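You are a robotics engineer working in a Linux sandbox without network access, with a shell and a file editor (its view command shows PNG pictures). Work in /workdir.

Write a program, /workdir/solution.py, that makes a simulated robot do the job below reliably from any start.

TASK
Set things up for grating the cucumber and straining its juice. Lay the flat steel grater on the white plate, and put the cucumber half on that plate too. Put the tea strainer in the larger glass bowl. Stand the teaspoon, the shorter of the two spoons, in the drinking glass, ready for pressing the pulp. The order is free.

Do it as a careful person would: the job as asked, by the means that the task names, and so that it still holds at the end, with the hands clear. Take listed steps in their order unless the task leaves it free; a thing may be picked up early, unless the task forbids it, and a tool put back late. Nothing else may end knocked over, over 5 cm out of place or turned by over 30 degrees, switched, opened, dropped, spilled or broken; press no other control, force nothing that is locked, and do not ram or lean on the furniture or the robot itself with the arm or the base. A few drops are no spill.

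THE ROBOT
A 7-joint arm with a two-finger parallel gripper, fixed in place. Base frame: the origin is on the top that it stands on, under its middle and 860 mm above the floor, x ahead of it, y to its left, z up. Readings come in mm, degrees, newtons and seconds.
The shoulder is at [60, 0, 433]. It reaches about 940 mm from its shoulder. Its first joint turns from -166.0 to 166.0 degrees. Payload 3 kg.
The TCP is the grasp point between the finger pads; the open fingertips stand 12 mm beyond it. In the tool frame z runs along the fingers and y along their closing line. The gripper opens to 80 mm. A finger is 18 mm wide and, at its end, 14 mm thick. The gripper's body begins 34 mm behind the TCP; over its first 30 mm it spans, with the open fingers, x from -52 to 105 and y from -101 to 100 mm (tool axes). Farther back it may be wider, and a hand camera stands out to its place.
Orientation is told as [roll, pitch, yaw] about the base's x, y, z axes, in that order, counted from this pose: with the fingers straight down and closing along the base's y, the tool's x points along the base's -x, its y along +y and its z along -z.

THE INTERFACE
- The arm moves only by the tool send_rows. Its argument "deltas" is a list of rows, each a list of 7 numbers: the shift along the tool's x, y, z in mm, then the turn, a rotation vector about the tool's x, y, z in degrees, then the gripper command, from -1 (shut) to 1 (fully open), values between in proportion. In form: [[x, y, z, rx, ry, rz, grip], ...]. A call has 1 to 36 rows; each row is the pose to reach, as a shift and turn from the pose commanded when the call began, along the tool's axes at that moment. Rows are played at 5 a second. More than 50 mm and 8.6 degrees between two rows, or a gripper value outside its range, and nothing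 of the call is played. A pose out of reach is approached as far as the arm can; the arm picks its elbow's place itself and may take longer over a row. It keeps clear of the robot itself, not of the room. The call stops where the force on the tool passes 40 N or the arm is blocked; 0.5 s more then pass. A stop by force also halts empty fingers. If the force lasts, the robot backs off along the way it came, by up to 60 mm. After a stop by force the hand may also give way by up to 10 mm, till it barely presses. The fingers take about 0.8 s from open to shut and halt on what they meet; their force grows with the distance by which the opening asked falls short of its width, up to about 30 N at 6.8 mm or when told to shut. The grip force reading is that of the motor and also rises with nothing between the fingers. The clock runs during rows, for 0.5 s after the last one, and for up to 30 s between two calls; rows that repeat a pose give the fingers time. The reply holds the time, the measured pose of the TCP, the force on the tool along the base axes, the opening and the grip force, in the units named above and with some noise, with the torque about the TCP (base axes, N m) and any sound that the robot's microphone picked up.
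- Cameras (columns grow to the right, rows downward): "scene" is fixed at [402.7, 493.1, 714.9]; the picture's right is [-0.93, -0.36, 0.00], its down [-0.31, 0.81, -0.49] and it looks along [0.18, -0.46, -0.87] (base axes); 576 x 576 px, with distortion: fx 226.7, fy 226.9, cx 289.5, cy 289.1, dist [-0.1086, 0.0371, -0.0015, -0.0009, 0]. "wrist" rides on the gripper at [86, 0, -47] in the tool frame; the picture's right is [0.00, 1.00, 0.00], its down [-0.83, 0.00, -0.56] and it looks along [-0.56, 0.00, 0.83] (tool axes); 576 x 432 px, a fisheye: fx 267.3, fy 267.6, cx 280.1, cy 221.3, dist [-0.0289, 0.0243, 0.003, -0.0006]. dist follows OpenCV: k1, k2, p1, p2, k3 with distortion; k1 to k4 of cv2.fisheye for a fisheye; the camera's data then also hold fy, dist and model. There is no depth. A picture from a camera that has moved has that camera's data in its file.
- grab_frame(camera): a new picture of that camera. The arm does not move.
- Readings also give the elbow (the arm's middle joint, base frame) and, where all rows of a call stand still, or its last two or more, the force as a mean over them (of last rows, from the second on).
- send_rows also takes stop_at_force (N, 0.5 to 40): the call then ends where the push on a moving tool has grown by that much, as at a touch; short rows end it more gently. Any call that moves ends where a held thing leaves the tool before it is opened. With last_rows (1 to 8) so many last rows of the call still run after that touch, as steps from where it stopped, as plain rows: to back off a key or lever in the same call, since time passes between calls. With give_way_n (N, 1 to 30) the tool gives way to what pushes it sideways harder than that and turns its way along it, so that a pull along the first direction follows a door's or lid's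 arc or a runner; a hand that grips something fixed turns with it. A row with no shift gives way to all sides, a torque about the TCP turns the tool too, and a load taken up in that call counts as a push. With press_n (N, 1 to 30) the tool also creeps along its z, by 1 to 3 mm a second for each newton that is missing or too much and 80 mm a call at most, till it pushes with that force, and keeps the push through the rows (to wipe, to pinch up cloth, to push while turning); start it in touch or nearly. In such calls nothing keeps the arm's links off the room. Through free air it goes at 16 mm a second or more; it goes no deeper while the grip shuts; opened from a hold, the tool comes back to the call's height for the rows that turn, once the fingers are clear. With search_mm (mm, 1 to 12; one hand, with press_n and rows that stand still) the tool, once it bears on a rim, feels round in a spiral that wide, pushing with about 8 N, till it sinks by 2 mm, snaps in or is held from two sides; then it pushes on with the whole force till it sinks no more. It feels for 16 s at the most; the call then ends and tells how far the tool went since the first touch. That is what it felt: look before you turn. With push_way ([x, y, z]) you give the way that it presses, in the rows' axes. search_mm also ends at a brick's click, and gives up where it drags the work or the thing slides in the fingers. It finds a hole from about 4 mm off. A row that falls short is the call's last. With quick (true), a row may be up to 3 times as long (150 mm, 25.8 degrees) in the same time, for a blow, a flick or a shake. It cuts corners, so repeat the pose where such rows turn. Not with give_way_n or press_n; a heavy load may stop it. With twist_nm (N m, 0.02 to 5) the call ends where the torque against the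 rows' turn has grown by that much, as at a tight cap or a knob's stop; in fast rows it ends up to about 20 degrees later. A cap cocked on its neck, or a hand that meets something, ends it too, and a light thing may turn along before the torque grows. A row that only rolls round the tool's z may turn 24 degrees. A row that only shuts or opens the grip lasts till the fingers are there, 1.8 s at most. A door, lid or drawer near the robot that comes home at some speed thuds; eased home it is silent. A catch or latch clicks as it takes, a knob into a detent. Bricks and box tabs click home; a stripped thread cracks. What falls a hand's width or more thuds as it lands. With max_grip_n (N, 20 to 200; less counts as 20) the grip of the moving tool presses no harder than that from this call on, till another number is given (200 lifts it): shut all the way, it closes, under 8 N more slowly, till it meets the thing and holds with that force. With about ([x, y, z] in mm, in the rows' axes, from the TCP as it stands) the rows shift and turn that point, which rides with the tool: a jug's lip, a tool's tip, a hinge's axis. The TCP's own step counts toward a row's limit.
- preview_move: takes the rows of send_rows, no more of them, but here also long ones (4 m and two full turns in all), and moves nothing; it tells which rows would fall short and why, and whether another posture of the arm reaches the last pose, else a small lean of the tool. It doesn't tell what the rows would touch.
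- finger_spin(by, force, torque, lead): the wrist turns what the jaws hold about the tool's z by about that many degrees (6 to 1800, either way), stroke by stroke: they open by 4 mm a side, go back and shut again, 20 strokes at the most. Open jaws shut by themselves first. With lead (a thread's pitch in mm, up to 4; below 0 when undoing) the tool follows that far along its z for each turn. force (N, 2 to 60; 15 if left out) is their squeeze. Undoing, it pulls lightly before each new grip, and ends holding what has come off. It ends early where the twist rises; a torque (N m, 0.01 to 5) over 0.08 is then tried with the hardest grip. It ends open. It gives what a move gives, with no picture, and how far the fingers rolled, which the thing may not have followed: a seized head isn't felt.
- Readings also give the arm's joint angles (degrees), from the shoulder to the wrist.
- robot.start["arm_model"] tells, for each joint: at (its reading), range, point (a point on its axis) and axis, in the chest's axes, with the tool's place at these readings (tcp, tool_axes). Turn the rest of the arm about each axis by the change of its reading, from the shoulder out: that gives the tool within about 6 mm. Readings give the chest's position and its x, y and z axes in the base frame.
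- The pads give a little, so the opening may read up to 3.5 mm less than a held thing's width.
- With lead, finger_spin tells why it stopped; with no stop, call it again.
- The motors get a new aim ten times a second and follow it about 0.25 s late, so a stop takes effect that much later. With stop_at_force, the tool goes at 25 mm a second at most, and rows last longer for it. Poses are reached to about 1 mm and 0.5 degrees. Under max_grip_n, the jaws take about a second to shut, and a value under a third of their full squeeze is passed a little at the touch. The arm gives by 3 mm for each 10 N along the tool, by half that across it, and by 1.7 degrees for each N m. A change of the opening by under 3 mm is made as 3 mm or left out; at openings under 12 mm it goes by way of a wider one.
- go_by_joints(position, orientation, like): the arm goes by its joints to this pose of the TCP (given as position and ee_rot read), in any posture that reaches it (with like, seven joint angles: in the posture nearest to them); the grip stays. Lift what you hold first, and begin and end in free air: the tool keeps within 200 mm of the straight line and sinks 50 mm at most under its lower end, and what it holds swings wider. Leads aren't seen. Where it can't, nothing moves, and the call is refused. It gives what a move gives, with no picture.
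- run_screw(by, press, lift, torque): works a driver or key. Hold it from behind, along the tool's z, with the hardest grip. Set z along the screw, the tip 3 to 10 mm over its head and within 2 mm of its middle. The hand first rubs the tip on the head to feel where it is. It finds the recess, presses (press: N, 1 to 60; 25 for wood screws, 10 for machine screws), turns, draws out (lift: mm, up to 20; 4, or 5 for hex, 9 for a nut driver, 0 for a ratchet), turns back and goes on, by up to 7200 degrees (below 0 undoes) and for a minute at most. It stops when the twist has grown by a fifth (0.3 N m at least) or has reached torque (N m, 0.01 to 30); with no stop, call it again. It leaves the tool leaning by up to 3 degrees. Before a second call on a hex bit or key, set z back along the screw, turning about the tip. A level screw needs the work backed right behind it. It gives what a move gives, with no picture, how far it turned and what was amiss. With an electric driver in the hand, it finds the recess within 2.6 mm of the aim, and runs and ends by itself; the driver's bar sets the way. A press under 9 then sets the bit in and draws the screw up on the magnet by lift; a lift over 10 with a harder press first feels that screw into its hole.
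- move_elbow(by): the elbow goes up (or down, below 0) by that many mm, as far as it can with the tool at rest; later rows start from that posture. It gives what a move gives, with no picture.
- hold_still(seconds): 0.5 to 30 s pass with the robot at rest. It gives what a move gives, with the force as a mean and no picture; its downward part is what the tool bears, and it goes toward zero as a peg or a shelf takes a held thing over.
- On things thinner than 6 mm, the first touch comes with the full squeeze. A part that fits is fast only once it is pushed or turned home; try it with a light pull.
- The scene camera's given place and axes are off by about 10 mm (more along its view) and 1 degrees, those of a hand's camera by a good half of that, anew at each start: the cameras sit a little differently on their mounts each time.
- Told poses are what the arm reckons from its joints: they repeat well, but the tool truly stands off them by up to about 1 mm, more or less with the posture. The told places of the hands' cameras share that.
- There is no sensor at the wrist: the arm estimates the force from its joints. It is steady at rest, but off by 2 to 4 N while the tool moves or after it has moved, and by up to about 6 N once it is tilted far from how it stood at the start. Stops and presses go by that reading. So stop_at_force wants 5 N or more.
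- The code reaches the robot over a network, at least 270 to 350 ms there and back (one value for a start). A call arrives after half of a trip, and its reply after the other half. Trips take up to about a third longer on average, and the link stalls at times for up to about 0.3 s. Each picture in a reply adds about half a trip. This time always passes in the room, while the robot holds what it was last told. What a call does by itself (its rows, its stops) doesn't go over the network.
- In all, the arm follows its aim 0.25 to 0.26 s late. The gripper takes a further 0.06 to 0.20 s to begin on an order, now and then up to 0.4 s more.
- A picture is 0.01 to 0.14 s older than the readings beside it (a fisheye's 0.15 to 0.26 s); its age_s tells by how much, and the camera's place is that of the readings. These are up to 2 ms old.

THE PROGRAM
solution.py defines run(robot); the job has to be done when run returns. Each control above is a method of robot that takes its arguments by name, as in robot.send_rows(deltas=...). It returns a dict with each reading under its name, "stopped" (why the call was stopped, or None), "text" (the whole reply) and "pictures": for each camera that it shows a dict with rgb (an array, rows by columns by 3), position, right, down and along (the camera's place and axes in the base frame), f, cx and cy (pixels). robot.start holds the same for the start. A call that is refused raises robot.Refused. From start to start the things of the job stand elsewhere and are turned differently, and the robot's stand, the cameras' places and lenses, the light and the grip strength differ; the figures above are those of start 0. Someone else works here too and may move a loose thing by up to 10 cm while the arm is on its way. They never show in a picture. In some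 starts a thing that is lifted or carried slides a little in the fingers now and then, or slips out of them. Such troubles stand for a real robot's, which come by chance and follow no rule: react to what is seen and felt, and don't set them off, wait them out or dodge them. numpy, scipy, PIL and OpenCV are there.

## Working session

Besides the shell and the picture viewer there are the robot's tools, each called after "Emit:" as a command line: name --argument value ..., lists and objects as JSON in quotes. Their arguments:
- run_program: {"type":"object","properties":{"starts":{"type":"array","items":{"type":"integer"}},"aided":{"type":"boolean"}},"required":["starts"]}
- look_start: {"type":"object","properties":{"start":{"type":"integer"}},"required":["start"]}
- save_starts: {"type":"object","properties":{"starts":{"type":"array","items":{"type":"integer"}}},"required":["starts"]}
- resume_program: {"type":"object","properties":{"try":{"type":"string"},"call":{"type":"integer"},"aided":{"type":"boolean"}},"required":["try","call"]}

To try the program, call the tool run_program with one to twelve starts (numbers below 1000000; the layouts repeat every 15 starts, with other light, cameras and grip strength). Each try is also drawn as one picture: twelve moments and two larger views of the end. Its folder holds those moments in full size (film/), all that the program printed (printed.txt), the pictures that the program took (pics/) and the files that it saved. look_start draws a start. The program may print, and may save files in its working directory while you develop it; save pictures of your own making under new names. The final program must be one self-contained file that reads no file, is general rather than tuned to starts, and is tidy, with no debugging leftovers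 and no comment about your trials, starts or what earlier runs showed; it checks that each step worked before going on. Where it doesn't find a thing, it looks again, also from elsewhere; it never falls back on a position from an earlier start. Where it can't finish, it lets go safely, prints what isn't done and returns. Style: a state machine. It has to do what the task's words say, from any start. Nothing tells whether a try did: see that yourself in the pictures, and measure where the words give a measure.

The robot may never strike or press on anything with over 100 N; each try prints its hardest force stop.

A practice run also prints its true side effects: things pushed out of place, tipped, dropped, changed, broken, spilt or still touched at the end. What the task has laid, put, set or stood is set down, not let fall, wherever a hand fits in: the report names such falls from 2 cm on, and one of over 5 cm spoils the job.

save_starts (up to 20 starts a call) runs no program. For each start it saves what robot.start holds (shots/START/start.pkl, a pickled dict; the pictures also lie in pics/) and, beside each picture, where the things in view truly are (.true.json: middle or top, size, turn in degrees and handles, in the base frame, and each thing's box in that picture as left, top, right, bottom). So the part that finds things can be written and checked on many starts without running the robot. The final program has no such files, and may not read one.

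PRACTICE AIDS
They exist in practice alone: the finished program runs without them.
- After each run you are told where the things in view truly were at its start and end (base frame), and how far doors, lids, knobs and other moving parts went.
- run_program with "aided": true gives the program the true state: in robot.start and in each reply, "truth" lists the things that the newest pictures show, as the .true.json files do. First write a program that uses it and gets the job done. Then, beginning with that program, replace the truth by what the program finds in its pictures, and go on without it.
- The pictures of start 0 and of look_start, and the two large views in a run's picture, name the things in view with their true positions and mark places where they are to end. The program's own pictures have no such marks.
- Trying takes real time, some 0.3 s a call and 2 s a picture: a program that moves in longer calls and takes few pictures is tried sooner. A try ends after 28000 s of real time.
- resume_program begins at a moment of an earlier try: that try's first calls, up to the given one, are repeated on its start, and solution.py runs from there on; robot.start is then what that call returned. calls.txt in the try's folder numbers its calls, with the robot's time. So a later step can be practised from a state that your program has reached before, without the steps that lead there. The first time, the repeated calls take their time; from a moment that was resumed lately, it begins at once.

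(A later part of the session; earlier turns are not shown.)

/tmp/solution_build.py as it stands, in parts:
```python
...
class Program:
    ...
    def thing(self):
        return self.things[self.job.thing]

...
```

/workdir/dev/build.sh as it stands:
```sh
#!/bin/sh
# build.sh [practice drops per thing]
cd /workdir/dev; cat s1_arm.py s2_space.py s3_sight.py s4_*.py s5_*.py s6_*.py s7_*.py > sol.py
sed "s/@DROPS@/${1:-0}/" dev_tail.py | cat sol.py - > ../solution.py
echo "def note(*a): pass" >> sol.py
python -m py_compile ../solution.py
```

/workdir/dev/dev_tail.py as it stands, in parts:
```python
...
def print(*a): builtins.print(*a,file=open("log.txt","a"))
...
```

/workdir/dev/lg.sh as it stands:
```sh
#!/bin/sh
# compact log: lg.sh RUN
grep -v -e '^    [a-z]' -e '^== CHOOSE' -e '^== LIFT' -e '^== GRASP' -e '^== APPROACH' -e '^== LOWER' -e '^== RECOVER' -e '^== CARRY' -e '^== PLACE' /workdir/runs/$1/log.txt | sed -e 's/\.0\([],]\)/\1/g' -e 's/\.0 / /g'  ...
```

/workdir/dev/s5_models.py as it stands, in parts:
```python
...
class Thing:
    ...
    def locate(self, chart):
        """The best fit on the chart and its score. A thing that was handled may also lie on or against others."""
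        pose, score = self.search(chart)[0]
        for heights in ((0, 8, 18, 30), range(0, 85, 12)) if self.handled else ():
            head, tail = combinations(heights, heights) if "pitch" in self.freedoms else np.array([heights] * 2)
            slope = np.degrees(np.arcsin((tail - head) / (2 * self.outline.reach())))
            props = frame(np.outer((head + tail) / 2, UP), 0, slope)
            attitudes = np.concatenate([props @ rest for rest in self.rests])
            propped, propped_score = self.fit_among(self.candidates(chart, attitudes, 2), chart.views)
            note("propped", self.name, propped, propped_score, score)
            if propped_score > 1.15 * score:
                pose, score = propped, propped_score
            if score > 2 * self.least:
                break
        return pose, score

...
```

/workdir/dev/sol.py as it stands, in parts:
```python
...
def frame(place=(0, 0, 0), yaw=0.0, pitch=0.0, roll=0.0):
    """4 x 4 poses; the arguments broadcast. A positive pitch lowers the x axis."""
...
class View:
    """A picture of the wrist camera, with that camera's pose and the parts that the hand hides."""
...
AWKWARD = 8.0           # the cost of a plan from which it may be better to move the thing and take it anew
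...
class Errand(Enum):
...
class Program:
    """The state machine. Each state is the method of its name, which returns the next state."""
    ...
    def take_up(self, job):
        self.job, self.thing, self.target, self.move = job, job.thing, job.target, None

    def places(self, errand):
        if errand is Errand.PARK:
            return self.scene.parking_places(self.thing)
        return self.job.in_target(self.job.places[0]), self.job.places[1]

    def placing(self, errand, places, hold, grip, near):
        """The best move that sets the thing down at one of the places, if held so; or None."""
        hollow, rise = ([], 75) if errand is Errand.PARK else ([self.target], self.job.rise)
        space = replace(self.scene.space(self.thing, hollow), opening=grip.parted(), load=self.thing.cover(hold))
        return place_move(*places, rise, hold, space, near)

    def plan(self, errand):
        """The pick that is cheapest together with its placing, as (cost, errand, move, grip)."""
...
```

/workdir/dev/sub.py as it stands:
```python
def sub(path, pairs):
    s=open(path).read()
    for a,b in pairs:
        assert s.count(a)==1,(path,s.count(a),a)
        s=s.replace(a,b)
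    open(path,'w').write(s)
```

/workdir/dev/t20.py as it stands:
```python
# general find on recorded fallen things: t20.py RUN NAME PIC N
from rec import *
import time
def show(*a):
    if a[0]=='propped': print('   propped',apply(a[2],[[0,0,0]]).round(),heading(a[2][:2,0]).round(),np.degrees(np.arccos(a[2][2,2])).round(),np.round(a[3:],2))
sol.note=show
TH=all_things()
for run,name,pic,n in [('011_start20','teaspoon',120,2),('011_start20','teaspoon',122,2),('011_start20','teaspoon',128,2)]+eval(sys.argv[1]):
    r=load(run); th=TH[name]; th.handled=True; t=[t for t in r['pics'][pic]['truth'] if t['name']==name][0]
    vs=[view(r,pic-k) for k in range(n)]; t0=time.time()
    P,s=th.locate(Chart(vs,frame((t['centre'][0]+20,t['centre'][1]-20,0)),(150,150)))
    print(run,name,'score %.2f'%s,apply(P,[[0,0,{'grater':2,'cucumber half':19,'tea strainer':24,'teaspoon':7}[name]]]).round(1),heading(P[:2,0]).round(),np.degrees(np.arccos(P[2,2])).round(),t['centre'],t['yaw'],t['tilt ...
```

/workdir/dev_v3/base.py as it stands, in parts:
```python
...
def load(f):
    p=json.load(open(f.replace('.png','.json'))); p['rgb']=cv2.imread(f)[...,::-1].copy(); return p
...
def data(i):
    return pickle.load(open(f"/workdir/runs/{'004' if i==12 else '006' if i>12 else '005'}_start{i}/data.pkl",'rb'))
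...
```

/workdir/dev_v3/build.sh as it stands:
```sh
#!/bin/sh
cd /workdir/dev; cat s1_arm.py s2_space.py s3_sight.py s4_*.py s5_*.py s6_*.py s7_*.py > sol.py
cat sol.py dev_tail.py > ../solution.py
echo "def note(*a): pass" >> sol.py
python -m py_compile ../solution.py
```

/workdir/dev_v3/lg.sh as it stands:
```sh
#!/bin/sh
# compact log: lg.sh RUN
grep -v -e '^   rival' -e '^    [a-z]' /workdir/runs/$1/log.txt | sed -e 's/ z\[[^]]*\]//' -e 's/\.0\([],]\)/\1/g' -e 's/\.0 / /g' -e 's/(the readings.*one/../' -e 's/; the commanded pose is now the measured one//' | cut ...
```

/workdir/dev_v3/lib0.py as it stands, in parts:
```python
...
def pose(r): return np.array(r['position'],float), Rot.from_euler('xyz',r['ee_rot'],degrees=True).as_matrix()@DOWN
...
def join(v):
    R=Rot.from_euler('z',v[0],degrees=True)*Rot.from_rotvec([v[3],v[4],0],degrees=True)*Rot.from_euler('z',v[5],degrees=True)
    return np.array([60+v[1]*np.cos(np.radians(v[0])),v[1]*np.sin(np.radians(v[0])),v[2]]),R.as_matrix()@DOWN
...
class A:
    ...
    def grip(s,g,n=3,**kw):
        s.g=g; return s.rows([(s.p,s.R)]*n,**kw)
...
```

```bash
cd /workdir/dev && python t20.py "[('011_start17','grater',33,2),('011_start17','grater',116,2),('011_start20','grater',30,2),('011_start20','grater',141,2),('011_start16','tea strainer',56,2),('011_start17','grater',26,2)]"; cat > t8.py <<'EOF'
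from sol import *
import base,time,pickle,sys
MT=pickle.load(open('mt2.pkl','rb'))
NAMES={'spoon':'tablespoon','large glass bowl':'large bowl','tumbler':'drinking glass','small glass bowl':'small bowl','dip dish':'dish','rose water bottle':'bottle'}
def tpose(t): return frame([*t['centre'][:2],0],t['yaw']+(90 if t['name']=='grater' else 0))
class R: pass
def setup(i,views=False):
    D=base.data(i); r=R(); r.start=D['start']; P=Program(r); S=P.scene; S.mount,S.table=MT[i]
    S.overview=[View(s['pic'],s['pose'],s['width'],S.mount) for s in D['shots'] if s['tag']=='survey'][:None if views else 1]
    for s in ([D['start']]+D['shots'])[::-1]:
        for t in s['truth']:
            n=NAMES.get(t['name'],t['name'])
            if n in S.things: S.things[n].pose=tpose(t)
    return P
def desc(P,cost,errand,move,grip):
    held=np.linalg.inv(move.pose)@P.thing.pose; g=np.linalg.inv(held); pl=P.placing(errand,P.places(errand),held,grip,move.posture)
    z=g[:3,2]; W=pl.pose@held
    return W,f"{P.thing.name[:6]} x{grip.point[0]:.0f} y{grip.yaw:.0f} a{np.degrees(np.arctan2(z[0],-z[2])):.0f} b{np.degrees(np.arcsin(z[1])):.0f} cam{'+' if g[0,0]>0 else '-'} c{move.cost:.1f}+{pl.cost:.1f} t{np.degrees(np.arccos(-pl.pose[2,2])):.0f}"+(f" s{np.degrees(np.arccos(W[2,2])):.0f}" if 'tea' in P.thing.name else '')
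def job(P,j):
    P.take_up(j); out=[]
    for k in range(3):
        j.tries+=1; b=P.plan(Errand.DELIVER)
        if b[0]>AWKWARD*(1+j.thing.handled*j.tries/2): b=min(b,P.plan(Errand.PARK),key=lambda p:p[0])
        if b[2] is None: out.append(j.thing.name+' NONE'); break
        W,d=desc(P,*b); out.append(('PARK ' if b[1] is Errand.PARK else '')+d); P.thing.pose=W; P.thing.handled=True
        if b[1] is not Errand.PARK: break
    return ' > '.join(out)
if __name__=='__main__':
  for i in map(int,sys.argv[1:]):
    P=setup(i,True); t0=time.time()
    print(i,' | '.join(job(P,j) for j in P.jobs),round(time.time()-t0),flush=True)
EOF
(python t8.py 0 1 2 3 4 5 6 7 > /tmp/a.txt 2>&1 & python t8.py 8 9 10 11 12 13 14 > /tmp/b.txt 2>&1; wait); cat /tmp/a.txt /tmp/b.txt
```

```text
   propped [[ 382. -434.   15.]] -130.0 177.0 [0.41 0.41]
011_start20 teaspoon score 0.41 [[ 382.3 -434.     8. ]] -129.0 176.0 [381.0, -435.0, 8.0] -130.0 176 7.2
   propped [[ 381. -435.   16.]] -129.0 175.0 [0.52 0.51]
011_start20 teaspoon score 0.51 [[ 381.3 -435.     8. ]] -130.0 176.0 [381.0, -435.0, 8.0] -130.0 176 7.3
   propped [[ 381. -435.   15.]] -129.0 176.0 [0.52 0.52]
011_start20 teaspoon score 0.52 [[ 381.9 -434.9    8. ]] -129.0 176.0 [381.0, -435.0, 8.0] -130.0 176 7.2
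   propped [[ 355. -278.   17.]] 50.0 7.0 [0.57 0.21]
   propped [[ 355. -278.   17.]] 49.0 7.0 [0.57 0.57]
011_start17 grater score 0.57 [[ 354.9 -278.1   19.2]] 50.0 7.0 [355.0, -280.0, 20.0] -41.0 6 36.5
   propped [[ 355. -293.   18.]] 49.0 6.0 [0.57 0.2 ]
   propped [[ 355. -293.   18.]] 49.0 6.0 [0.57 0.57]
011_start17 grater score 0.57 [[ 355.  -292.7   19.8]] 49.0 6.0 [355.0, -293.0, 21.0] -42.0 6 36.9
   propped [[ 133. -454.   18.]] -45.0 7.0 [0.5  0.18]
   propped [[ 133. -455.   20.]] -45.0 7.0 [0.5 0.5]
011_start20 grater score 0.50 [[ 133.  -453.7   20.4]] -45.0 7.0 [132.0, -456.0, 19.0] -136.0 5 36.9
   propped [[ 134. -455.   19.]] -45.0 7.0 [0.48 0.18]
   propped [[ 134. -455.   19.]] -45.0 7.0 [0.48 0.48]
011_start20 grater score 0.48 [[ 133.9 -454.8   21.1]] -45.0 7.0 [132.0, -456.0, 19.0] -136.0 5 39.3
   propped [[386. -57.   2.]] 2.0 8.0 [0.77 0.71]
011_start16 tea strainer score 0.71 [[387.  -59.3  24. ]] 0.0 0.0 [385.0, -60.0, 24.0] 1.0 3 12.4
   propped [[ 448. -456.    0.]] 52.0 6.0 [0.71 0.69]
011_start17 grater score 0.69 [[ 447.2 -456.1    2. ]] 53.0 0.0 [448.0, -457.0, 2.0] -38.0 0 9.2
0 grater x32 y0 a0 b-0 cam- c1.6+0.2 t4 | cucumb x8 y0 a-0 b0 cam+ c0.3+0.8 t0 | tea st x-10 y0 a15 b0 cam- c0.7+0.7 t18 s33 | teaspo x-38 y0 a15 b4 cam+ c2.0+1.9 t51 s66 6
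1 grater x32 y0 a-15 b0 cam- c2.0+0.6 t19 | cucumb x8 y0 a0 b0 cam- c0.3+1.0 t0 | tea st x-10 y0 a0 b-0 cam- c0.3+1.1 t33 s33 | teaspo x-38 y0 a25 b-0 cam+ c1.4+1.7 t36 s61 6
2 grater x32 y0 a0 b-0 cam- c1.6+0.2 t4 | cucumb x8 y0 a-0 b0 cam+ c0.4+1.1 t0 | PARK tea st x44 y50 a-20 b-23 cam- c3.0+3.7 t30 s0 > tea st x-10 y0 a15 b0 cam- c0.5+0.7 t18 s33 | teaspo x-48 y0 a25 b-0 cam+ c2.5+1.3 t36 s61 10
3 grater x32 y0 a-15 b-0 cam- c2.0+0.6 t19 | cucumb x8 y0 a-0 b0 cam+ c0.3+0.8 t0 | tea st x-10 y0 a0 b-4 cam- c1.4+1.5 t33 s33 | teaspo x-48 y0 a15 b-0 cam+ c1.7+1.0 t46 s61 8
4 grater x32 y0 a0 b0 cam- c1.7+0.3 t4 | cucumb x8 y0 a-0 b0 cam+ c0.4+0.9 t0 | tea st x-10 y0 a0 b4 cam- c0.7+3.3 t33 s33 | teaspo x-38 y0 a25 b-0 cam+ c1.3+1.5 t41 s66 7
5 grater x65 y0 a-15 b-0 cam- c3.5+0.7 t19 | cucumb x8 y0 a0 b-0 cam- c0.5+1.0 t0 | PARK tea st x44 y-50 a-31 b31 cam- c3.4+2.9 t43 s0 > tea st x-10 y0 a15 b0 cam- c0.6+0.7 t18 s33 | teaspo x-48 y0 a15 b-0 cam+ c1.7+1.0 t46 s61 9
6 grater x32 y0 a0 b0 cam- c1.6+0.2 t4 | cucumb x8 y0 a0 b0 cam- c0.4+0.9 t0 | tea st x-10 y0 a15 b0 cam- c1.1+0.9 t18 s33 | teaspo x-48 y0 a15 b0 cam+ c1.6+1.7 t46 s61 5
7 grater x32 y0 a0 b0 cam- c1.8+0.2 t4 | cucumb x8 y0 a0 b-0 cam- c0.4+1.0 t0 | tea st x-10 y0 a15 b-0 cam- c1.2+0.8 t18 s33 | teaspo x-48 y0 a25 b0 cam+ c2.4+0.9 t36 s61 5
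8 grater x-100 y0 a0 b0 cam- c6.0+0.2 t4 | cucumb x8 y0 a-0 b0 cam+ c0.3+0.8 t0 | tea st x-10 y0 a35 b0 cam+ c2.6+0.5 t2 s33 | PARK teaspo x5 y0 a-15 b-4 cam+ c3.1+2.5 t16 s0 > teaspo x-48 y0 a15 b0 cam+ c1.9+3.6 t64 s78 9
9 grater x32 y0 a0 b-0 cam- c1.6+0.2 t4 | cucumb x8 y0 a-0 b0 cam+ c0.3+0.8 t0 | tea st x-10 y0 a15 b-4 cam- c1.1+1.3 t18 s33 | teaspo x-17 y0 a15 b-0 cam+ c1.0+3.0 t46 s61 7
10 grater x32 y0 a25 b0 cam+ c2.3+0.7 t21 | cucumb x8 y0 a35 b-0 cam+ c1.1+1.7 t35 | PARK tea st x44 y35 a-25 b-17 cam- c2.9+1.4 t30 s0 > tea st x-10 y0 a0 b0 cam- c0.4+1.4 t33 s33 | teaspo x-48 y0 a25 b0 cam+ c1.9+1.0 t36 s61 10
11 grater x32 y0 a25 b0 cam+ c2.9+0.7 t21 | cucumb x8 y0 a0 b-0 cam- c0.4+0.8 t0 | tea st x-10 y0 a15 b-0 cam- c1.8+1.2 t18 s33 | teaspo x-48 y0 a25 b-0 cam+ c2.0+0.7 t36 s61 4
12 grater x32 y0 a0 b-0 cam- c1.5+0.2 t4 | cucumb x8 y0 a-0 b0 cam+ c0.3+1.0 t0 | PARK tea st x44 y-35 a-25 b17 cam- c3.6+2.2 t30 s0 > tea st x-10 y0 a15 b-4 cam- c1.6+1.3 t18 s33 | PARK teaspo x-17 y0 a-0 b8 cam+ c2.8+1.8 t8 s0 > teaspo x-48 y0 a15 b0 cam+ c1.7+2.9 t51 s65 14
13 grater x32 y0 a0 b-0 cam- c1.7+0.3 t4 | cucumb x8 y0 a-0 b0 cam+ c0.4+0.9 t0 | tea st x-10 y0 a15 b-4 cam- c1.2+1.6 t18 s33 | teaspo x-48 y0 a15 b0 cam+ c1.8+1.1 t46 s61 6
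14 grater x65 y0 a-15 b-0 cam- c3.0+0.5 t19 | cucumb x8 y0 a0 b-0 cam- c0.4+0.9 t0 | tea st x-10 y0 a-15 b0 cam- c2.2+2.2 t48 s33 | teaspo x-17 y0 a15 b-4 cam+ c1.4+3.1 t46 s61 6
```

```bash
cd /workdir/dev && sed -i 's/if score > 2 \* self.least:/if score > 1.5 * self.least:/' s5_models.py && ./build.sh 1
```

```text
(no output)
```

Emit:
run_program --starts '[30,31,32,33,34]' --aided true

```text
start 30: the program ran to its end; ended at 745 s after 358 calls; force stops 0; side effects: grater was dropped, not set down; cucumber half was dropped, not set down; grater was let fall 6 cm into its place; cucumber half was let fall 5 cm into its place; picture: runs/012_start30/film.png
truly, at the start (base frame, mm): grater middle [730.0, 50.0, 2.0], turned -9.0 degrees; plate middle [462.0, 289.0, 11.0], turned -168.0 degrees; cucumber half middle [565.0, -62.0, 19.0], turned -127.0 degrees; tea strainer middle [421.0, 100.0, 24.0], turned -177.0 degrees; large glass bowl middle [203.0, 461.0, 35.0], turned -5.0 degrees; teaspoon middle [823.0, 24.0, 7.0], turned -89.0 degrees; tumbler middle [780.0, 324.0, 46.0], turned -42.0 degrees; small glass bowl middle [250.0, 202.0, 24.0], turned 0.0 degrees
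truly, at the end (base frame, mm): grater middle [511.0, 262.0, 19.0], turned 31.0 degrees; plate middle [469.0, 293.0, 11.0], turned -167.0 degrees; cucumber half middle [422.0, 250.0, 25.0], turned -107.0 degrees; tea strainer middle [184.0, 428.0, 57.0], turned 61.0 degrees; large glass bowl middle [203.0, 461.0, 35.0], turned -4.0 degrees; teaspoon middle [793.0, 329.0, 66.0], turned -149.0 degrees; tumbler middle [780.0, 324.0, 46.0], turned -42.0 degrees; lid middle [450.0, 562.0, 144.0], turned 8.0 degrees; face cloth middle [-34.0, 502.0, 3.0], its own corners [[-155.0, 365.0, 4.0], [94.0, 378.0, 3.0], [83.0, 630.0, 4.0], [-166.0, 617.0, 4.0]], 100% lying open; small glass bowl middle [250.0, 202.0, 24.0], turned 0.0 degrees; rose water bottle middle [450.0, 562.0, 74.0], turned 8.0 degrees; lid middle [570.0, 567.0, 86.0], turned -6.0 degrees; sponge middle [-120.0, 230.0, 16.0]; gram flour jar middle [570.0, 567.0, 45.0], turned -6.0 degrees
truly, parts that move: kitchen scale tare button slides from 0 (shut) to 2 (open) mm: -0 at the start, -0 to -0 on the way, -0 at the end; kettle switch turns from 0 (shut) to 14 (open) degrees: 0 at the start, 0 to 0 on the way, 0 at the end

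start 31: the program ran to its end; ended at 1342 s after 602 calls; force stops 0; side effects: bowl large was pushed out of place; picture: runs/012_start31/film.png
truly, at the start (base frame, mm): grater middle [863.0, 36.0, 2.0], turned 73.0 degrees; plate middle [419.0, 326.0, 11.0], turned 91.0 degrees; cucumber half middle [501.0, 125.0, 19.0], turned -79.0 degrees; tea strainer middle [412.0, -62.0, 24.0], turned 1.0 degrees; large glass bowl middle [193.0, 463.0, 35.0], turned -98.0 degrees; teaspoon middle [734.0, 236.0, 7.0], turned 108.0 degrees; tumbler middle [616.0, 393.0, 46.0], turned -129.0 degrees
truly, at the end (base frame, mm): grater middle [373.0, 317.0, 18.0], turned -43.0 degrees; plate middle [419.0, 332.0, 11.0], turned 89.0 degrees; cucumber half middle [393.0, 264.0, 25.0], turned -36.0 degrees; tea strainer middle [61.0, 584.0, 58.0], turned 40.0 degrees; large glass bowl middle [89.0, 614.0, 35.0], turned -153.0 degrees; teaspoon middle [674.0, 482.0, 7.0], turned 160.0 degrees; tumbler middle [616.0, 393.0, 46.0], turned -129.0 degrees; face cloth middle [-84.0, 502.0, 3.0], its own corners [[-205.0, 365.0, 4.0], [44.0, 378.0, 3.0], [33.0, 630.0, 4.0], [-216.0, 617.0, 4.0]], 100% lying open; rose water bottle middle [400.0, 626.0, 74.0], turned 8.0 degrees; small glass bowl middle [200.0, 266.0, 24.0], turned 0.0 degrees; oats jar middle [105.0, 618.0, 617.0], turned 58.0 degrees; lid middle [520.0, 631.0, 86.0], turned -6.0 degrees
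truly, parts that move: kitchen scale tare button slides from 0 (shut) to 2 (open) mm: -0 at the start, -0 to -0 on the way, -0 at the end; kettle switch turns from 0 (shut) to 14 (open) degrees: 0 at the start, 0 to 0 on the way, 0 at the end

start 32: the program ran to its end; ended at 891 s after 428 calls; force stops 0; side effects: none; picture: runs/012_start32/film.png
truly, at the start (base frame, mm): grater middle [447.0, -456.0, 2.0], turned -40.0 degrees; plate middle [376.0, -210.0, 11.0], turned -48.0 degrees; cucumber half middle [289.0, -394.0, 19.0], turned -165.0 degrees; tea strainer middle [119.0, -194.0, 24.0], turned -148.0 degrees; large glass bowl middle [384.0, 155.0, 35.0], turned -33.0 degrees; teaspoon middle [593.0, -571.0, 7.0], turned -17.0 degrees; tumbler middle [581.0, -142.0, 46.0], turned 2.0 degrees; lid middle [619.0, 125.0, 144.0], turned -37.0 degrees; lid middle [708.0, 43.0, 86.0], turned -51.0 degrees; rose water bottle middle [619.0, 125.0, 74.0], turned -37.0 degrees; small glass bowl middle [223.0, 11.0, 24.0], turned -45.0 degrees; gram flour jar middle [708.0, 43.0, 45.0], turned -51.0 degrees; lid middle [796.0, -31.0, 86.0], turned -51.0 degrees; brown sugar jar middle [796.0, -31.0, 45.0], turned -51.0 degrees
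truly, at the end (base frame, mm): grater middle [328.0, -228.0, 19.0], turned -90.0 degrees; plate middle [376.0, -205.0, 11.0], turned -48.0 degrees; cucumber half middle [385.0, -141.0, 25.0], turned -127.0 degrees; tea strainer middle [349.0, 143.0, 57.0], turned 20.0 degrees; large glass bowl middle [384.0, 155.0, 35.0], turned -33.0 degrees; teaspoon middle [567.0, -136.0, 66.0], turned -30.0 degrees; tumbler middle [581.0, -142.0, 46.0], turned 2.0 degrees; lid middle [619.0, 125.0, 144.0], turned -37.0 degrees; rose water bottle middle [619.0, 125.0, 74.0], turned -37.0 degrees; small glass bowl middle [223.0, 11.0, 24.0], turned -45.0 degrees; lid middle [708.0, 43.0, 86.0], turned -51.0 degrees; gram flour jar middle [708.0, 43.0, 45.0], turned -51.0 degrees; lid middle [796.0, -31.0, 86.0], turned -51.0 degrees; face cloth middle [225.0, 414.0, 3.0], its own corners [[42.0, 403.0, 4.0], [228.0, 236.0, 3.0], [398.0, 422.0, 4.0], [213.0, 589.0, 4.0]], 100% lying open; brown sugar jar middle [796.0, -31.0, 45.0], turned -51.0 degrees
truly, parts that move: kettle switch turns from 0 (shut) to 14 (open) degrees: 0 at the start, 0 to 0 on the way, 0 at the end; kettle lid turns from 0 (shut) to 82 (open) degrees: -0 at the start, -0 to -0 on the way, -0 at the end; kitchen scale tare button slides from 0 (shut) to 2 (open) mm: -0 at the start, -0 to -0 on the way, -0 at the end

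start 33: the program ran to its end; ended at 613 s after 333 calls; force stops 0; side effects: strainer was dropped, not set down; tea strainer was let fall 6 cm into its place; picture: runs/012_start33/film.png
truly, at the start (base frame, mm): grater middle [859.0, -102.0, 2.0], turned 87.0 degrees; plate middle [498.0, 227.0, 11.0], turned -73.0 degrees; cucumber half middle [559.0, -41.0, 19.0], turned -135.0 degrees; tea strainer middle [334.0, -39.0, 24.0], turned -51.0 degrees; large glass bowl middle [236.0, 454.0, 35.0], turned -104.0 degrees; teaspoon middle [706.0, 106.0, 7.0], turned 99.0 degrees; tumbler middle [703.0, 396.0, 46.0], turned -104.0 degrees; lid middle [450.0, 515.0, 144.0], turned 8.0 degrees; lid middle [440.0, 556.0, 645.0], turned -10.0 degrees; lid middle [342.0, 544.0, 659.0], turned 27.0 degrees; lid middle [570.0, 520.0, 86.0], turned -6.0 degrees; rose water bottle middle [450.0, 515.0, 74.0], turned 8.0 degrees; small glass bowl middle [250.0, 155.0, 24.0], turned 0.0 degrees
truly, at the end (base frame, mm): grater middle [545.0, 242.0, 18.0], turned 135.0 degrees; plate middle [498.0, 227.0, 11.0], turned -73.0 degrees; cucumber half middle [449.0, 267.0, 25.0], turned -39.0 degrees; tea strainer middle [226.0, 422.0, 56.0], turned 66.0 degrees; large glass bowl middle [236.0, 454.0, 35.0], turned -104.0 degrees; teaspoon middle [714.0, 402.0, 67.0], turned -153.0 degrees; tumbler middle [703.0, 396.0, 46.0], turned -104.0 degrees; lid middle [450.0, 515.0, 144.0], turned 8.0 degrees; rose water bottle middle [450.0, 515.0, 74.0], turned 8.0 degrees; small glass bowl middle [250.0, 155.0, 24.0], turned 0.0 degrees; face cloth middle [-34.0, 452.0, 3.0], its own corners [[-155.0, 315.0, 4.0], [94.0, 328.0, 3.0], [83.0, 580.0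, 4.0], [-166.0, 567.0, 4.0]], 100% lying open; lid middle [570.0, 520.0, 86.0], turned -6.0 degrees; gram flour jar middle [570.0, 520.0, 45.0], turned -6.0 degrees
truly, parts that move: kitchen scale tare button slides from 0 (shut) to 2 (open) mm: -0 at the start, -0 to -0 on the way, -0 at the end

start 34: the program ran to its end; ended at 777 s after 380 calls; force stops 0; side effects: cucumber half was dropped, not set down; cucumber half was let fall 7 cm into its place; picture: runs/012_start34/film.png
truly, at the start (base frame, mm): grater middle [539.0, -511.0, 2.0], turned -95.0 degrees; plate middle [455.0, -105.0, 11.0], turned 50.0 degrees; cucumber half middle [222.0, -332.0, 19.0], turned 66.0 degrees; tea strainer middle [343.0, -278.0, 24.0], turned -30.0 degrees; large glass bowl middle [519.0, 217.0, 35.0], turned 52.0 degrees; teaspoon middle [603.0, -260.0, 7.0], turned 111.0 degrees; tumbler middle [868.0, -214.0, 46.0], turned 70.0 degrees; small glass bowl middle [292.0, 9.0, 24.0], turned -45.0 degrees; oats jar middle [476.0, 328.0, 617.0], turned 13.0 degrees; rice flour jar middle [377.0, 381.0, 617.0], turned -33.0 degrees; green clay jar middle [546.0, 289.0, 617.0], turned -60.0 degrees; lid middle [688.0, 123.0, 144.0], turned -37.0 degrees; coffee jar middle [591.0, 178.0, 617.0], turned -18.0 degrees; face cloth middle [260.0, 379.0, 3.0], its own corners [[78.0, 368.0, 4.0], [263.0, 201.0, 3.0], [434.0, 387.0, 4.0], [248.0, 553.0, 4.0]], 100% lying open; lid middle [476.0, 328.0, 659.0], turned 13.0 degrees; lid middle [377.0, 381.0, 659.0], turned -33.0 degrees
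truly, at the end (base frame, mm): grater middle [419.0, -136.0, 18.0], turned -75.0 degrees; plate middle [455.0, -105.0, 11.0], turned 50.0 degrees; cucumber half middle [442.0, -47.0, 25.0], turned 100.0 degrees; tea strainer middle [491.0, 186.0, 58.0], turned 50.0 degrees; large glass bowl middle [519.0, 217.0, 35.0], turned 52.0 degrees; teaspoon middle [880.0, -215.0, 67.0], turned 178.0 degrees; tumbler middle [868.0, -214.0, 46.0], turned 70.0 degrees; lid middle [688.0, 123.0, 144.0], turned -37.0 degrees; rose water bottle middle [688.0, 123.0, 74.0], turned -37.0 degrees; small glass bowl middle [292.0, 9.0, 24.0], turned -45.0 degrees; face cloth middle [260.0, 379.0, 3.0], its own corners [[78.0, 368.0, 4.0], [263.0, 201.0, 3.0], [434.0, 387.0, 4.0], [248.0, 553.0, 4.0]], 100% lying open; lid middle [776.0, 41.0, 86.0], turned -51.0 degrees; gram flour jar middle [776.0, 41.0, 45.0], turned -51.0 degrees; green clay jar middle [546.0, 289.0, 617.0], turned -60.0 degrees; oats jar middle [476.0, 328.0, 617.0], turned 13.0 degrees; coffee jar middle [591.0, 178.0, 617.0], turned -18.0 degrees
truly, parts that move: kettle switch turns from 0 (shut) to 14 (open) degrees: 0 at the start, 0 to 0 on the way, 0 at the end; kettle lid turns from 0 (shut) to 82 (open) degrees: -0 at the start, -0 to -0 on the way, -0 at the end; kitchen scale tare button slides from 0 (shut) to 2 (open) mm: -0 at the start, -0 to -0 on the way, -0 at the end
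```

```bash
cd /workdir && dev/lg.sh 012_start30
```

```text
== ORIENT  call 0 t 0
 table [542,290,0] 0.5 1.57
== SURVEY  call 10 t 19
== LOCATE grater call 34 t 56
 find plate score 0.95 [460,289,0] true [462,289,11] err 2.5 pic 17 views 2
 find grater score 0.70 [730,51,2] y82 t0 true [730,50,2] y81 t0 err 0.9 pic 19 views 2
 plan 1.6 DELIVER [32,0,2] 66 0 a0 b-0 cam- [9,52,-2,92,3,36,-77]
 track grater score 0.72 seen 0.70 rival 0.72 at 2 [731,53,2] y82 t0 true [730,50,2] y81 t0 err 3 pic 20
 track grater score 0.66 seen 0.70 rival 0.66 at 0 [731,53,2] y82 t0 true [730,50,2] y81 t0 err 3.4 pic 21
 down off [1.1,-0,2.4] F [0.7,-0.7,3.8] w 79.8 gf 0.0
 shut off [0,-0.1,0.7] F [0.5,-0.2,0.4] w 63.8 gf 42.7
 hold w 63.8 n 40 present 0.57 best 0.57 [0,0,0]  [730,53,83] y82 t0 true [730,49,84] y81 t0 err 3.8 pic 23
 placing 0.2 DELIVER [502,263,18] y120 t4  tool tilt 4
 !! go_by_joints call 58 practice drop [487,292,97] w 0.0
CARRY: the grater has slipped out
== LOCATE grater call 60 t 135
 find plate score 0.92 [459,290,0] true [462,289,11] err 2.9 pic 25 views 2
 propped grater score 0.59 (flat 0.29) [503,260,19] y121 t6 true [505,259,19] y120 t5 err 1.8 pic 28
 find grater score 0.59 [503,260,19] y121 t6 true [505,259,19] y120 t5 err 1.8 pic 28 views 3
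 plan 0.4 DELIVER [32,0,2] 66 0 a6 b0 cam- [34,32,0,132,-1,15,-86]
 track grater score 0.46 seen 0.59 rival 0.50 at 4 [504,263,19] y120 t6 true [505,259,19] y120 t5 err 3.7 pic 29
 track grater score 0.41 seen 0.59 rival 0.41 at 0 [504,263,19] y120 t6 true [505,259,19] y120 t5 err 3.9 pic 30
 !! send_rows call 80 stopped in row 7: force changed by as much as was aske [489,290,19] w 79.8
 down off [0.4,-0.2,0.9] F [0,1.2,0.4] w 79.8 gf 0.0
 shut off [-0.2,-0.1,-0.3] F [1.3,0.7,-1.3] w 63.8 gf 43.1
 hold w 63.8 n 31 present 0.70 best 0.70 [0,0,0]  [503,263,103] y120 t6 true [505,260,103] y120 t5 err 3.6 pic 32
 placing 0.1 DELIVER [502,264,18] y120 t4  tool tilt 2
 hold w 63.8 n 31 present 0.66 best 0.66 [0,0,0]  [502,264,88] y120 t4 true [504,261,88] y120 t4 err 3.4 pic 33
 track plate score 0.63 seen 0.92 rival 0.63 at 3 [461,289,0] true [463,290,11] err 2.2 pic 33
 track plate score 0.60 seen 0.92 rival 0.60 at 4 [460,293,0] true [463,290,11] err 3.7 pic 34
 down off [-0.2,0.1,0.6] F [0.9,0.2,1.3] w 63.8 gf 42.8
 (truth: grater [505,260,19] -> [511,262,18] tilt 5 tcp [488,290,20] )
 (truth: plate [463,290,11] -> [469,293,11] tilt 0 tcp [488,290,20] )
== CHECK grater call 93 t 200
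 find plate score 0.90 [466,294,0] true [469,293,11] err 3.2 pic 36 views 2
 placed grater score 0.73 met True [511,264,17] y121 t5 true [511,262,19] y121 t5 err 2.5 pic 36
== LOCATE cucumber half call 98 t 207
 find plate score 0.89 [466,294,0] true [469,293,11] err 2.9 pic 38 views 2
 find cucumber half score 0.98 [566,-62,19] y-124 t0 true [565,-62,19] y-127 t3 err 1.3 pic 40 views 2
 plan 1.2 DELIVER [8,0,21] 38 0 a-0 b0 cam+ [-11,31,3,133,-5,16,-60]
 track cucumber half score 0.86 seen 0.98 rival 0.86 at 2 [567,-62,19] y-125 t0 true [565,-62,19] y-127 t3 err 2 pic 41
 track cucumber half score 0.67 seen 0.98 rival 0.67 at 1 [566,-61,19] y-126 t0 true [565,-62,19] y-127 t3 err 0.9 pic 42
 down off [0.1,0.3,0.2] F [0.1,0.6,1.2] w 66.1 gf 0.1
 shut off [-0.2,0.1,-0.2] F [0.2,0.1,0.3] w 37.6 gf 19.9
 placing 0.9 DELIVER [425,259,26] y-110 t0  tool tilt 0
 track plate score 0.65 seen 0.89 rival 0.65 at 1 [467,294,0] true [469,293,11] err 2.4 pic 45
 !! send_rows call 124 practice drop [422,252,90] w 0.0
LOWER: the cucumber half has slipped out
== LOCATE cucumber half call 127 t 262
 find plate score 0.82 [466,294,0] true [469,293,11] err 2.8 pic 47 views 2
 propped cucumber half score 0.92 (flat 0.82) [424,258,30] y-110 t0 true [424,258,25] y-110 t3 err 0.1 pic 50
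 propped cucumber half score 0.92 (flat 0.82) [424,258,30] y-110 t0 true [424,258,25] y-110 t3 err 0.1 pic 50
 find cucumber half score 0.82 [427,258,19] y-113 t0 true [424,258,25] y-110 t3 err 3.2 pic 50 views 3
 plan 1.6 DELIVER [8,0,21] 38 0 a-0 b0 cam+ [30,26,3,145,-8,9,-27]
 track cucumber half score 0.88 seen 0.82 rival 0.89 at 9 [430,267,19] y-113 t0 true [424,258,25] y-110 t3 err 10.8 pic 51
 track cucumber half score 0.64 seen 0.82 rival 0.64 at 5 [431,272,19] y-110 t0 true [424,258,25] y-110 t3 err 15.4 pic 52
 down off [0.2,-0.4,-0.3] F [0.6,0.9,0.5] w 67.6 gf 0.1
 shut off [0,0,-0.2] F [0.5,1,0.5] w 36.9 gf 20.0
 placing 0.8 DELIVER [425,259,26] y-110 t0  tool tilt 0
 track plate score 0.65 seen 0.82 rival 0.66 at 0 [467,294,0] true [469,293,11] err 2.5 pic 55
 track plate score 0.62 seen 0.82 rival 0.62 at 1 [468,294,0] true [469,293,11] err 1.8 pic 56
 down off [0.1,-0.2,0.6] F [1,1.8,-0.1] w 36.9 gf 20.1
 (truth: cucumber half [422,249,33] -> [422,250,25] tilt 7 tcp [423,251,28] )
== CHECK cucumber half call 160 t 323
 find plate score 0.79 [466,294,0] true [469,293,11] err 2.8 pic 58 views 2
 placed grater score 0.75 met True [511,265,19] y121 t6 true [511,262,19] y121 t5 err 2.7 pic 58
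 placed cucumber half score 0.92 met True [426,251,28] y-112 t0 true [422,250,25] y-108 t7 err 3.8 pic 58
== LOCATE tea strainer call 165 t 330
 find large bowl score 0.60 [203,461,0] true [203,461,35] err 0.4 pic 60 views 2
 find tea strainer score 0.78 [421,100,24] y-177 t0 true [421,100,24] y-177 t0 err 0.4 pic 62 views 2
 plan 1.2 DELIVER [-10,0,22] 17 0 a15 b-0 cam- [8,24,6,144,0,27,-171]
 track tea strainer score 0.67 seen 0.78 rival 0.67 at 1 [421,101,24] y-177 t0 true [421,100,24] y-177 t0 err 1.4 pic 63
 track tea strainer score 0.30 seen 0.78 rival 0.30 at 2 [423,101,24] y-177 t0 true [421,100,24] y-177 t0 err 2.1 pic 64
 down off [-0,0.3,-0.1] F [-0.9,0.5,-0.6] w 35.7 gf 0.2
 shut off [0.1,0,-0.2] F [-1,0.4,-0.7] w 17.1 gf 42.8
 hold w 17.1 n 30 present 0.87 best 0.87 [0,0,0]  [432,102,109] y-177 t0 true [432,102,109] y-176 t2 err 0.6 pic 66
 placing 0.8 DELIVER [210,501,57] y-100 t33  tool tilt 18
== SIGHT tea strainer call 187 t 372
 cluttered
 hold w 17.1 n 30 present 0.72 best 0.75 [0,0,2]  [294,374,168] y-103 t26 true [293,374,168] y-102 t26 err 0.6 pic 67
 find large bowl score 0.54 [202,462,0] true [203,461,35] err 1.2 pic 67 views 1
 placing 0.7 DELIVER [216,500,57] y-110 t33  tool tilt 18
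 !! go_by_joints call 190 practice drop [268,443,163] w 0.0
CARRY: the tea strainer has slipped out
== LOCATE tea strainer call 192 t 389
 find large bowl score 0.54 [202,461,0] true [203,461,35] err 1 pic 69 views 2
 placed tea strainer score 0.08 met True [169,443,59] y30 t34 true [400,468,24] y-81 t3 err 232.2 pic 69
 propped tea strainer score 0.47 (flat 0.46) [400,469,24] y-81 t3 true [400,468,24] y-81 t3 err 1.1 pic 72
 find tea strainer score 0.46 [401,470,24] y-82 t0 true [400,468,24] y-81 t3 err 1.9 pic 72 views 3
 propped tea strainer score 0.54 (flat 0.54) [400,469,25] y-81 t152 true [400,468,24] y-81 t3 err 1 pic 75
 find tea strainer score 0.54 [400,469,24] y-81 t0 true [400,468,24] y-81 t3 err 0.8 pic 75 views 3
 plan 5.6 PARK [44,0,36] 70 35 a-12 b-9 cam- [46,33,3,124,33,25,65]
 track tea strainer score 0.57 seen 0.54 rival 0.57 at 2 [399,468,24] y-81 t0 true [400,468,24] y-81 t3 err 0.7 pic 76
 track tea strainer score 0.51 seen 0.54 rival 0.51 at 1 [400,467,24] y-81 t0 true [400,468,24] y-81 t3 err 1 pic 77
 down off [0.6,-0,0.4] F [-0.8,0.4,-0.5] w 80.2 gf 0.1
 shut off [0,0,-0.2] F [-0.8,0.5,-0.5] w 63.8 gf 20.4
 hold w 63.8 n 53 present 0.73 best 0.73 [0,0,0]  [406,460,109] y-81 t0 true [407,460,109] y-81 t3 err 0.7 pic 79
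 placing 2.6 PARK [594,60,24] y30 t0  tool tilt 15
 hold w 63.8 n 53 present 0.74 best 0.81 [0,0,2]  [595,60,99] y31 t0 true [593,60,99] y31 t3 err 1.8 pic 80
 down off [-0.2,-0.2,-0.2] F [2.1,0.6,-0.1] w 63.8 gf 20.8
== LOCATE tea strainer call 231 t 492
 find large bowl score 0.55 [203,461,0] true [203,461,35] err 0.3 pic 82 views 2
 placed tea strainer score 0.08 met True [163,473,56] y-19 t31 true [593,60,24] y31 t3 err 596.1 pic 82
 propped tea strainer score 0.83 (flat 0.80) [593,61,25] y31 t4 true [593,60,24] y31 t3 err 1 pic 85
 find tea strainer score 0.80 [593,61,24] y30 t0 true [593,60,24] y31 t3 err 1 pic 85 views 3
 plan 1.3 DELIVER [-10,0,22] 17 0 a0 b0 cam- [5,33,1,129,-1,18,-23]
 track tea strainer score 0.82 seen 0.80 rival 0.82 at 1 [594,61,24] y31 t0 true [593,60,24] y31 t3 err 1.2 pic 86
 track tea strainer score 0.52 seen 0.80 rival 0.50 at 1 [594,61,24] y31 t0 true [593,60,24] y31 t3 err 1.2 pic 87
 down off [0.1,-0.3,-0.3] F [0.9,1.9,0.5] w 35.7 gf 0.0
 shut off [0.1,0,0] F [0.9,1.8,0.6] w 17.1 gf 43.0
 hold w 17.1 n 30 present 0.89 best 0.89 [0,0,0]  [594,61,109] y31 t0 true [593,60,109] y31 t3 err 1.2 pic 89
 placing 1 DELIVER [196,421,57] y80 t33  tool tilt 33
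== SIGHT tea strainer call 257 t 556
 cluttered
 hold w 17.1 n 30 present 0.86 best 0.86 [0,0,0]  [323,427,171] y45 t12 true [323,426,171] y46 t11 err 0.9 pic 90
 find large bowl score 0.56 [203,461,0] true [203,461,35] err 0.5 pic 90 views 1
 placing 0.9 DELIVER [182,426,57] y60 t33  tool tilt 33
 hold w 17.1 n 30 present 0.85 best 0.85 [0,0,0]  [183,426,152] y60 t33 true [183,425,152] y61 t33 err 0.6 pic 91
 down off [1,-0.1,0.8] F [2.3,-1.3,-0.1] w 17.1 gf 43.1
== CHECK tea strainer call 267 t 581
 find large bowl score 0.52 [203,461,0] true [203,461,35] err 0.1 pic 93 views 2
 placed tea strainer score 0.74 met True [184,428,58] y61 t32 true [184,428,57] y61 t33 err 0.3 pic 93
== LOCATE teaspoon call 272 t 588
 find drinking glass score 0.78 [779,325,0] true [780,324,46] err 0.9 pic 95 views 2
 find teaspoon score 0.48 [823,25,7] y-89 t0 true [823,24,7] y-89 t0 err 0.8 pic 97 views 2
 plan 3.4 DELIVER [-48,0,3] 7 0 a15 b-0 cam+ [10,70,-1,55,-16,57,-73]
 track teaspoon score 0.63 seen 0.48 rival 0.63 at 1 [824,24,7] y-89 t0 true [823,24,7] y-89 t0 err 0.6 pic 98
 track teaspoon score 0.58 seen 0.48 rival 0.59 at 0 [824,24,7] y-89 t0 true [823,24,7] y-89 t0 err 0.6 pic 99
 !! send_rows call 289 stopped in row 7: force changed by as much as was aske [823,72,14] w 24.3
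 down off [0.5,-0.1,2] F [0.5,0.7,1] w 24.3 gf 0.2
 shut off [-0.1,0.1,-0.2] F [0.9,0.8,-0.2] w 8 gf 43.1
 hold w 8 n 36 present 0.71 best 0.71 [0,0,0]  [822,36,89] y-88 t0 true [822,35,90] y-89 t1 err 0.6 pic 101
 placing 1 DELIVER [791,331,72] y-150 t61  tool tilt 46
== SIGHT teaspoon call 294 t 631
 !! go_by_joints call 295 practice drop [814,133,126] w 0.0
SIGHT: the teaspoon has slipped out
== LOCATE teaspoon call 297 t 641
 find drinking glass score 0.82 [781,323,0] true [780,324,46] err 1.2 pic 103 views 2
 placed teaspoon score 0.35 met True [771,324,72] y-2 t50 true [849,105,8] y-63 t176 err 232.4 pic 103
 propped teaspoon score 0.59 (flat 0.58) [848,106,7] y-64 t175 true [849,105,8] y-63 t176 err 1.4 pic 106
 find teaspoon score 0.58 [848,106,8] y-64 t176 true [849,105,8] y-63 t176 err 1.5 pic 106 views 3
 plan 1.7 DELIVER [-48,0,3] 7 0 a161 b-4 cam+ [14,66,0,66,-20,43,-88]
 track teaspoon score 0.57 seen 0.58 rival 0.58 at 1 [848,105,8] y-64 t176 true [849,105,8] y-63 t176 err 0.7 pic 107
 track teaspoon score 0.59 seen 0.58 rival 0.59 at 1 [849,104,8] y-64 t176 true [849,105,8] y-63 t176 err 0.8 pic 108
 down off [0.1,0.2,1] F [2.1,0.6,0.7] w 23.9 gf 0.1
 shut off [0,0,-0.2] F [1.6,0.9,-0.3] w 8.4 gf 42.6
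 hold w 8.4 n 40 present 0.66 best 0.70 [-2,0,4]  [840,113,91] y-64 t176 true [841,113,92] y-63 t176 err 0.8 pic 110
 placing 0.8 DELIVER [788,327,75] y-150 t119  tool tilt 42
== SIGHT teaspoon call 321 t 688
 hold w 8.4 n 40 present 0.58 best 0.58 [0,0,0]  [822,385,156] y-40 t161 true [822,385,155] y-40 t159 err 0.2 pic 111
 find drinking glass score 0.79 [781,323,0] true [780,324,46] err 1.6 pic 111 views 1
 placing 0.8 DELIVER [788,327,75] y-150 t119  tool tilt 42
 hold w 8.4 n 40 present 0.28 best 0.36 [0,0,4]  [788,327,181] y-150 t119 true [788,326,180] y-148 t120 err 1.1 pic 112
 track drinking glass score 0.56 seen 0.79 rival 0.56 at 1 [780,323,0] true [780,324,46] err 0.8 pic 113
 down off [-0,0.3,0.1] F [0.5,1.9,1.3] w 8.4 gf 43.3
 (truth: teaspoon [788,326,75] -> [793,329,66] tilt 133 tcp [804,337,120] )
== CHECK teaspoon call 332 t 711
 find drinking glass score 0.81 [781,326,0] true [780,324,46] err 1.9 pic 115 views 2
 placed teaspoon score 0.82 met True [791,328,70] y-149 t51 true [793,329,66] y-149 t133 err 2 pic 115
== REVIEW teaspoon call 339 t 724
== CHECK grater call 339 t 724
 find plate score 0.79 [466,294,0] true [469,293,11] err 2.8 pic 117 views 2
 placed grater score 0.75 met True [512,264,20] y121 t6 true [511,262,19] y121 t5 err 2.1 pic 117
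 placed cucumber half score 0.92 met True [425,250,28] y-112 t0 true [422,250,25] y-107 t7 err 3.2 pic 117
== REVIEW grater call 345 t 735
== CHECK tea strainer call 345 t 735
 find large bowl score 0.42 [203,461,0] true [203,461,35] err 0.1 pic 119 views 2
 placed tea strainer score 0.76 met True [184,428,58] y60 t33 true [184,428,57] y61 t33 err 0.2 pic 119
== REVIEW tea strainer call 350 t 744
== FINISH tea strainer call 350 t 744 real 649 MB 314
Done: lay the grater on the plate
Done: put the cucumber half on the plate
Done: put the tea strainer in the larger bowl
Done: stand the teaspoon in the glass
```

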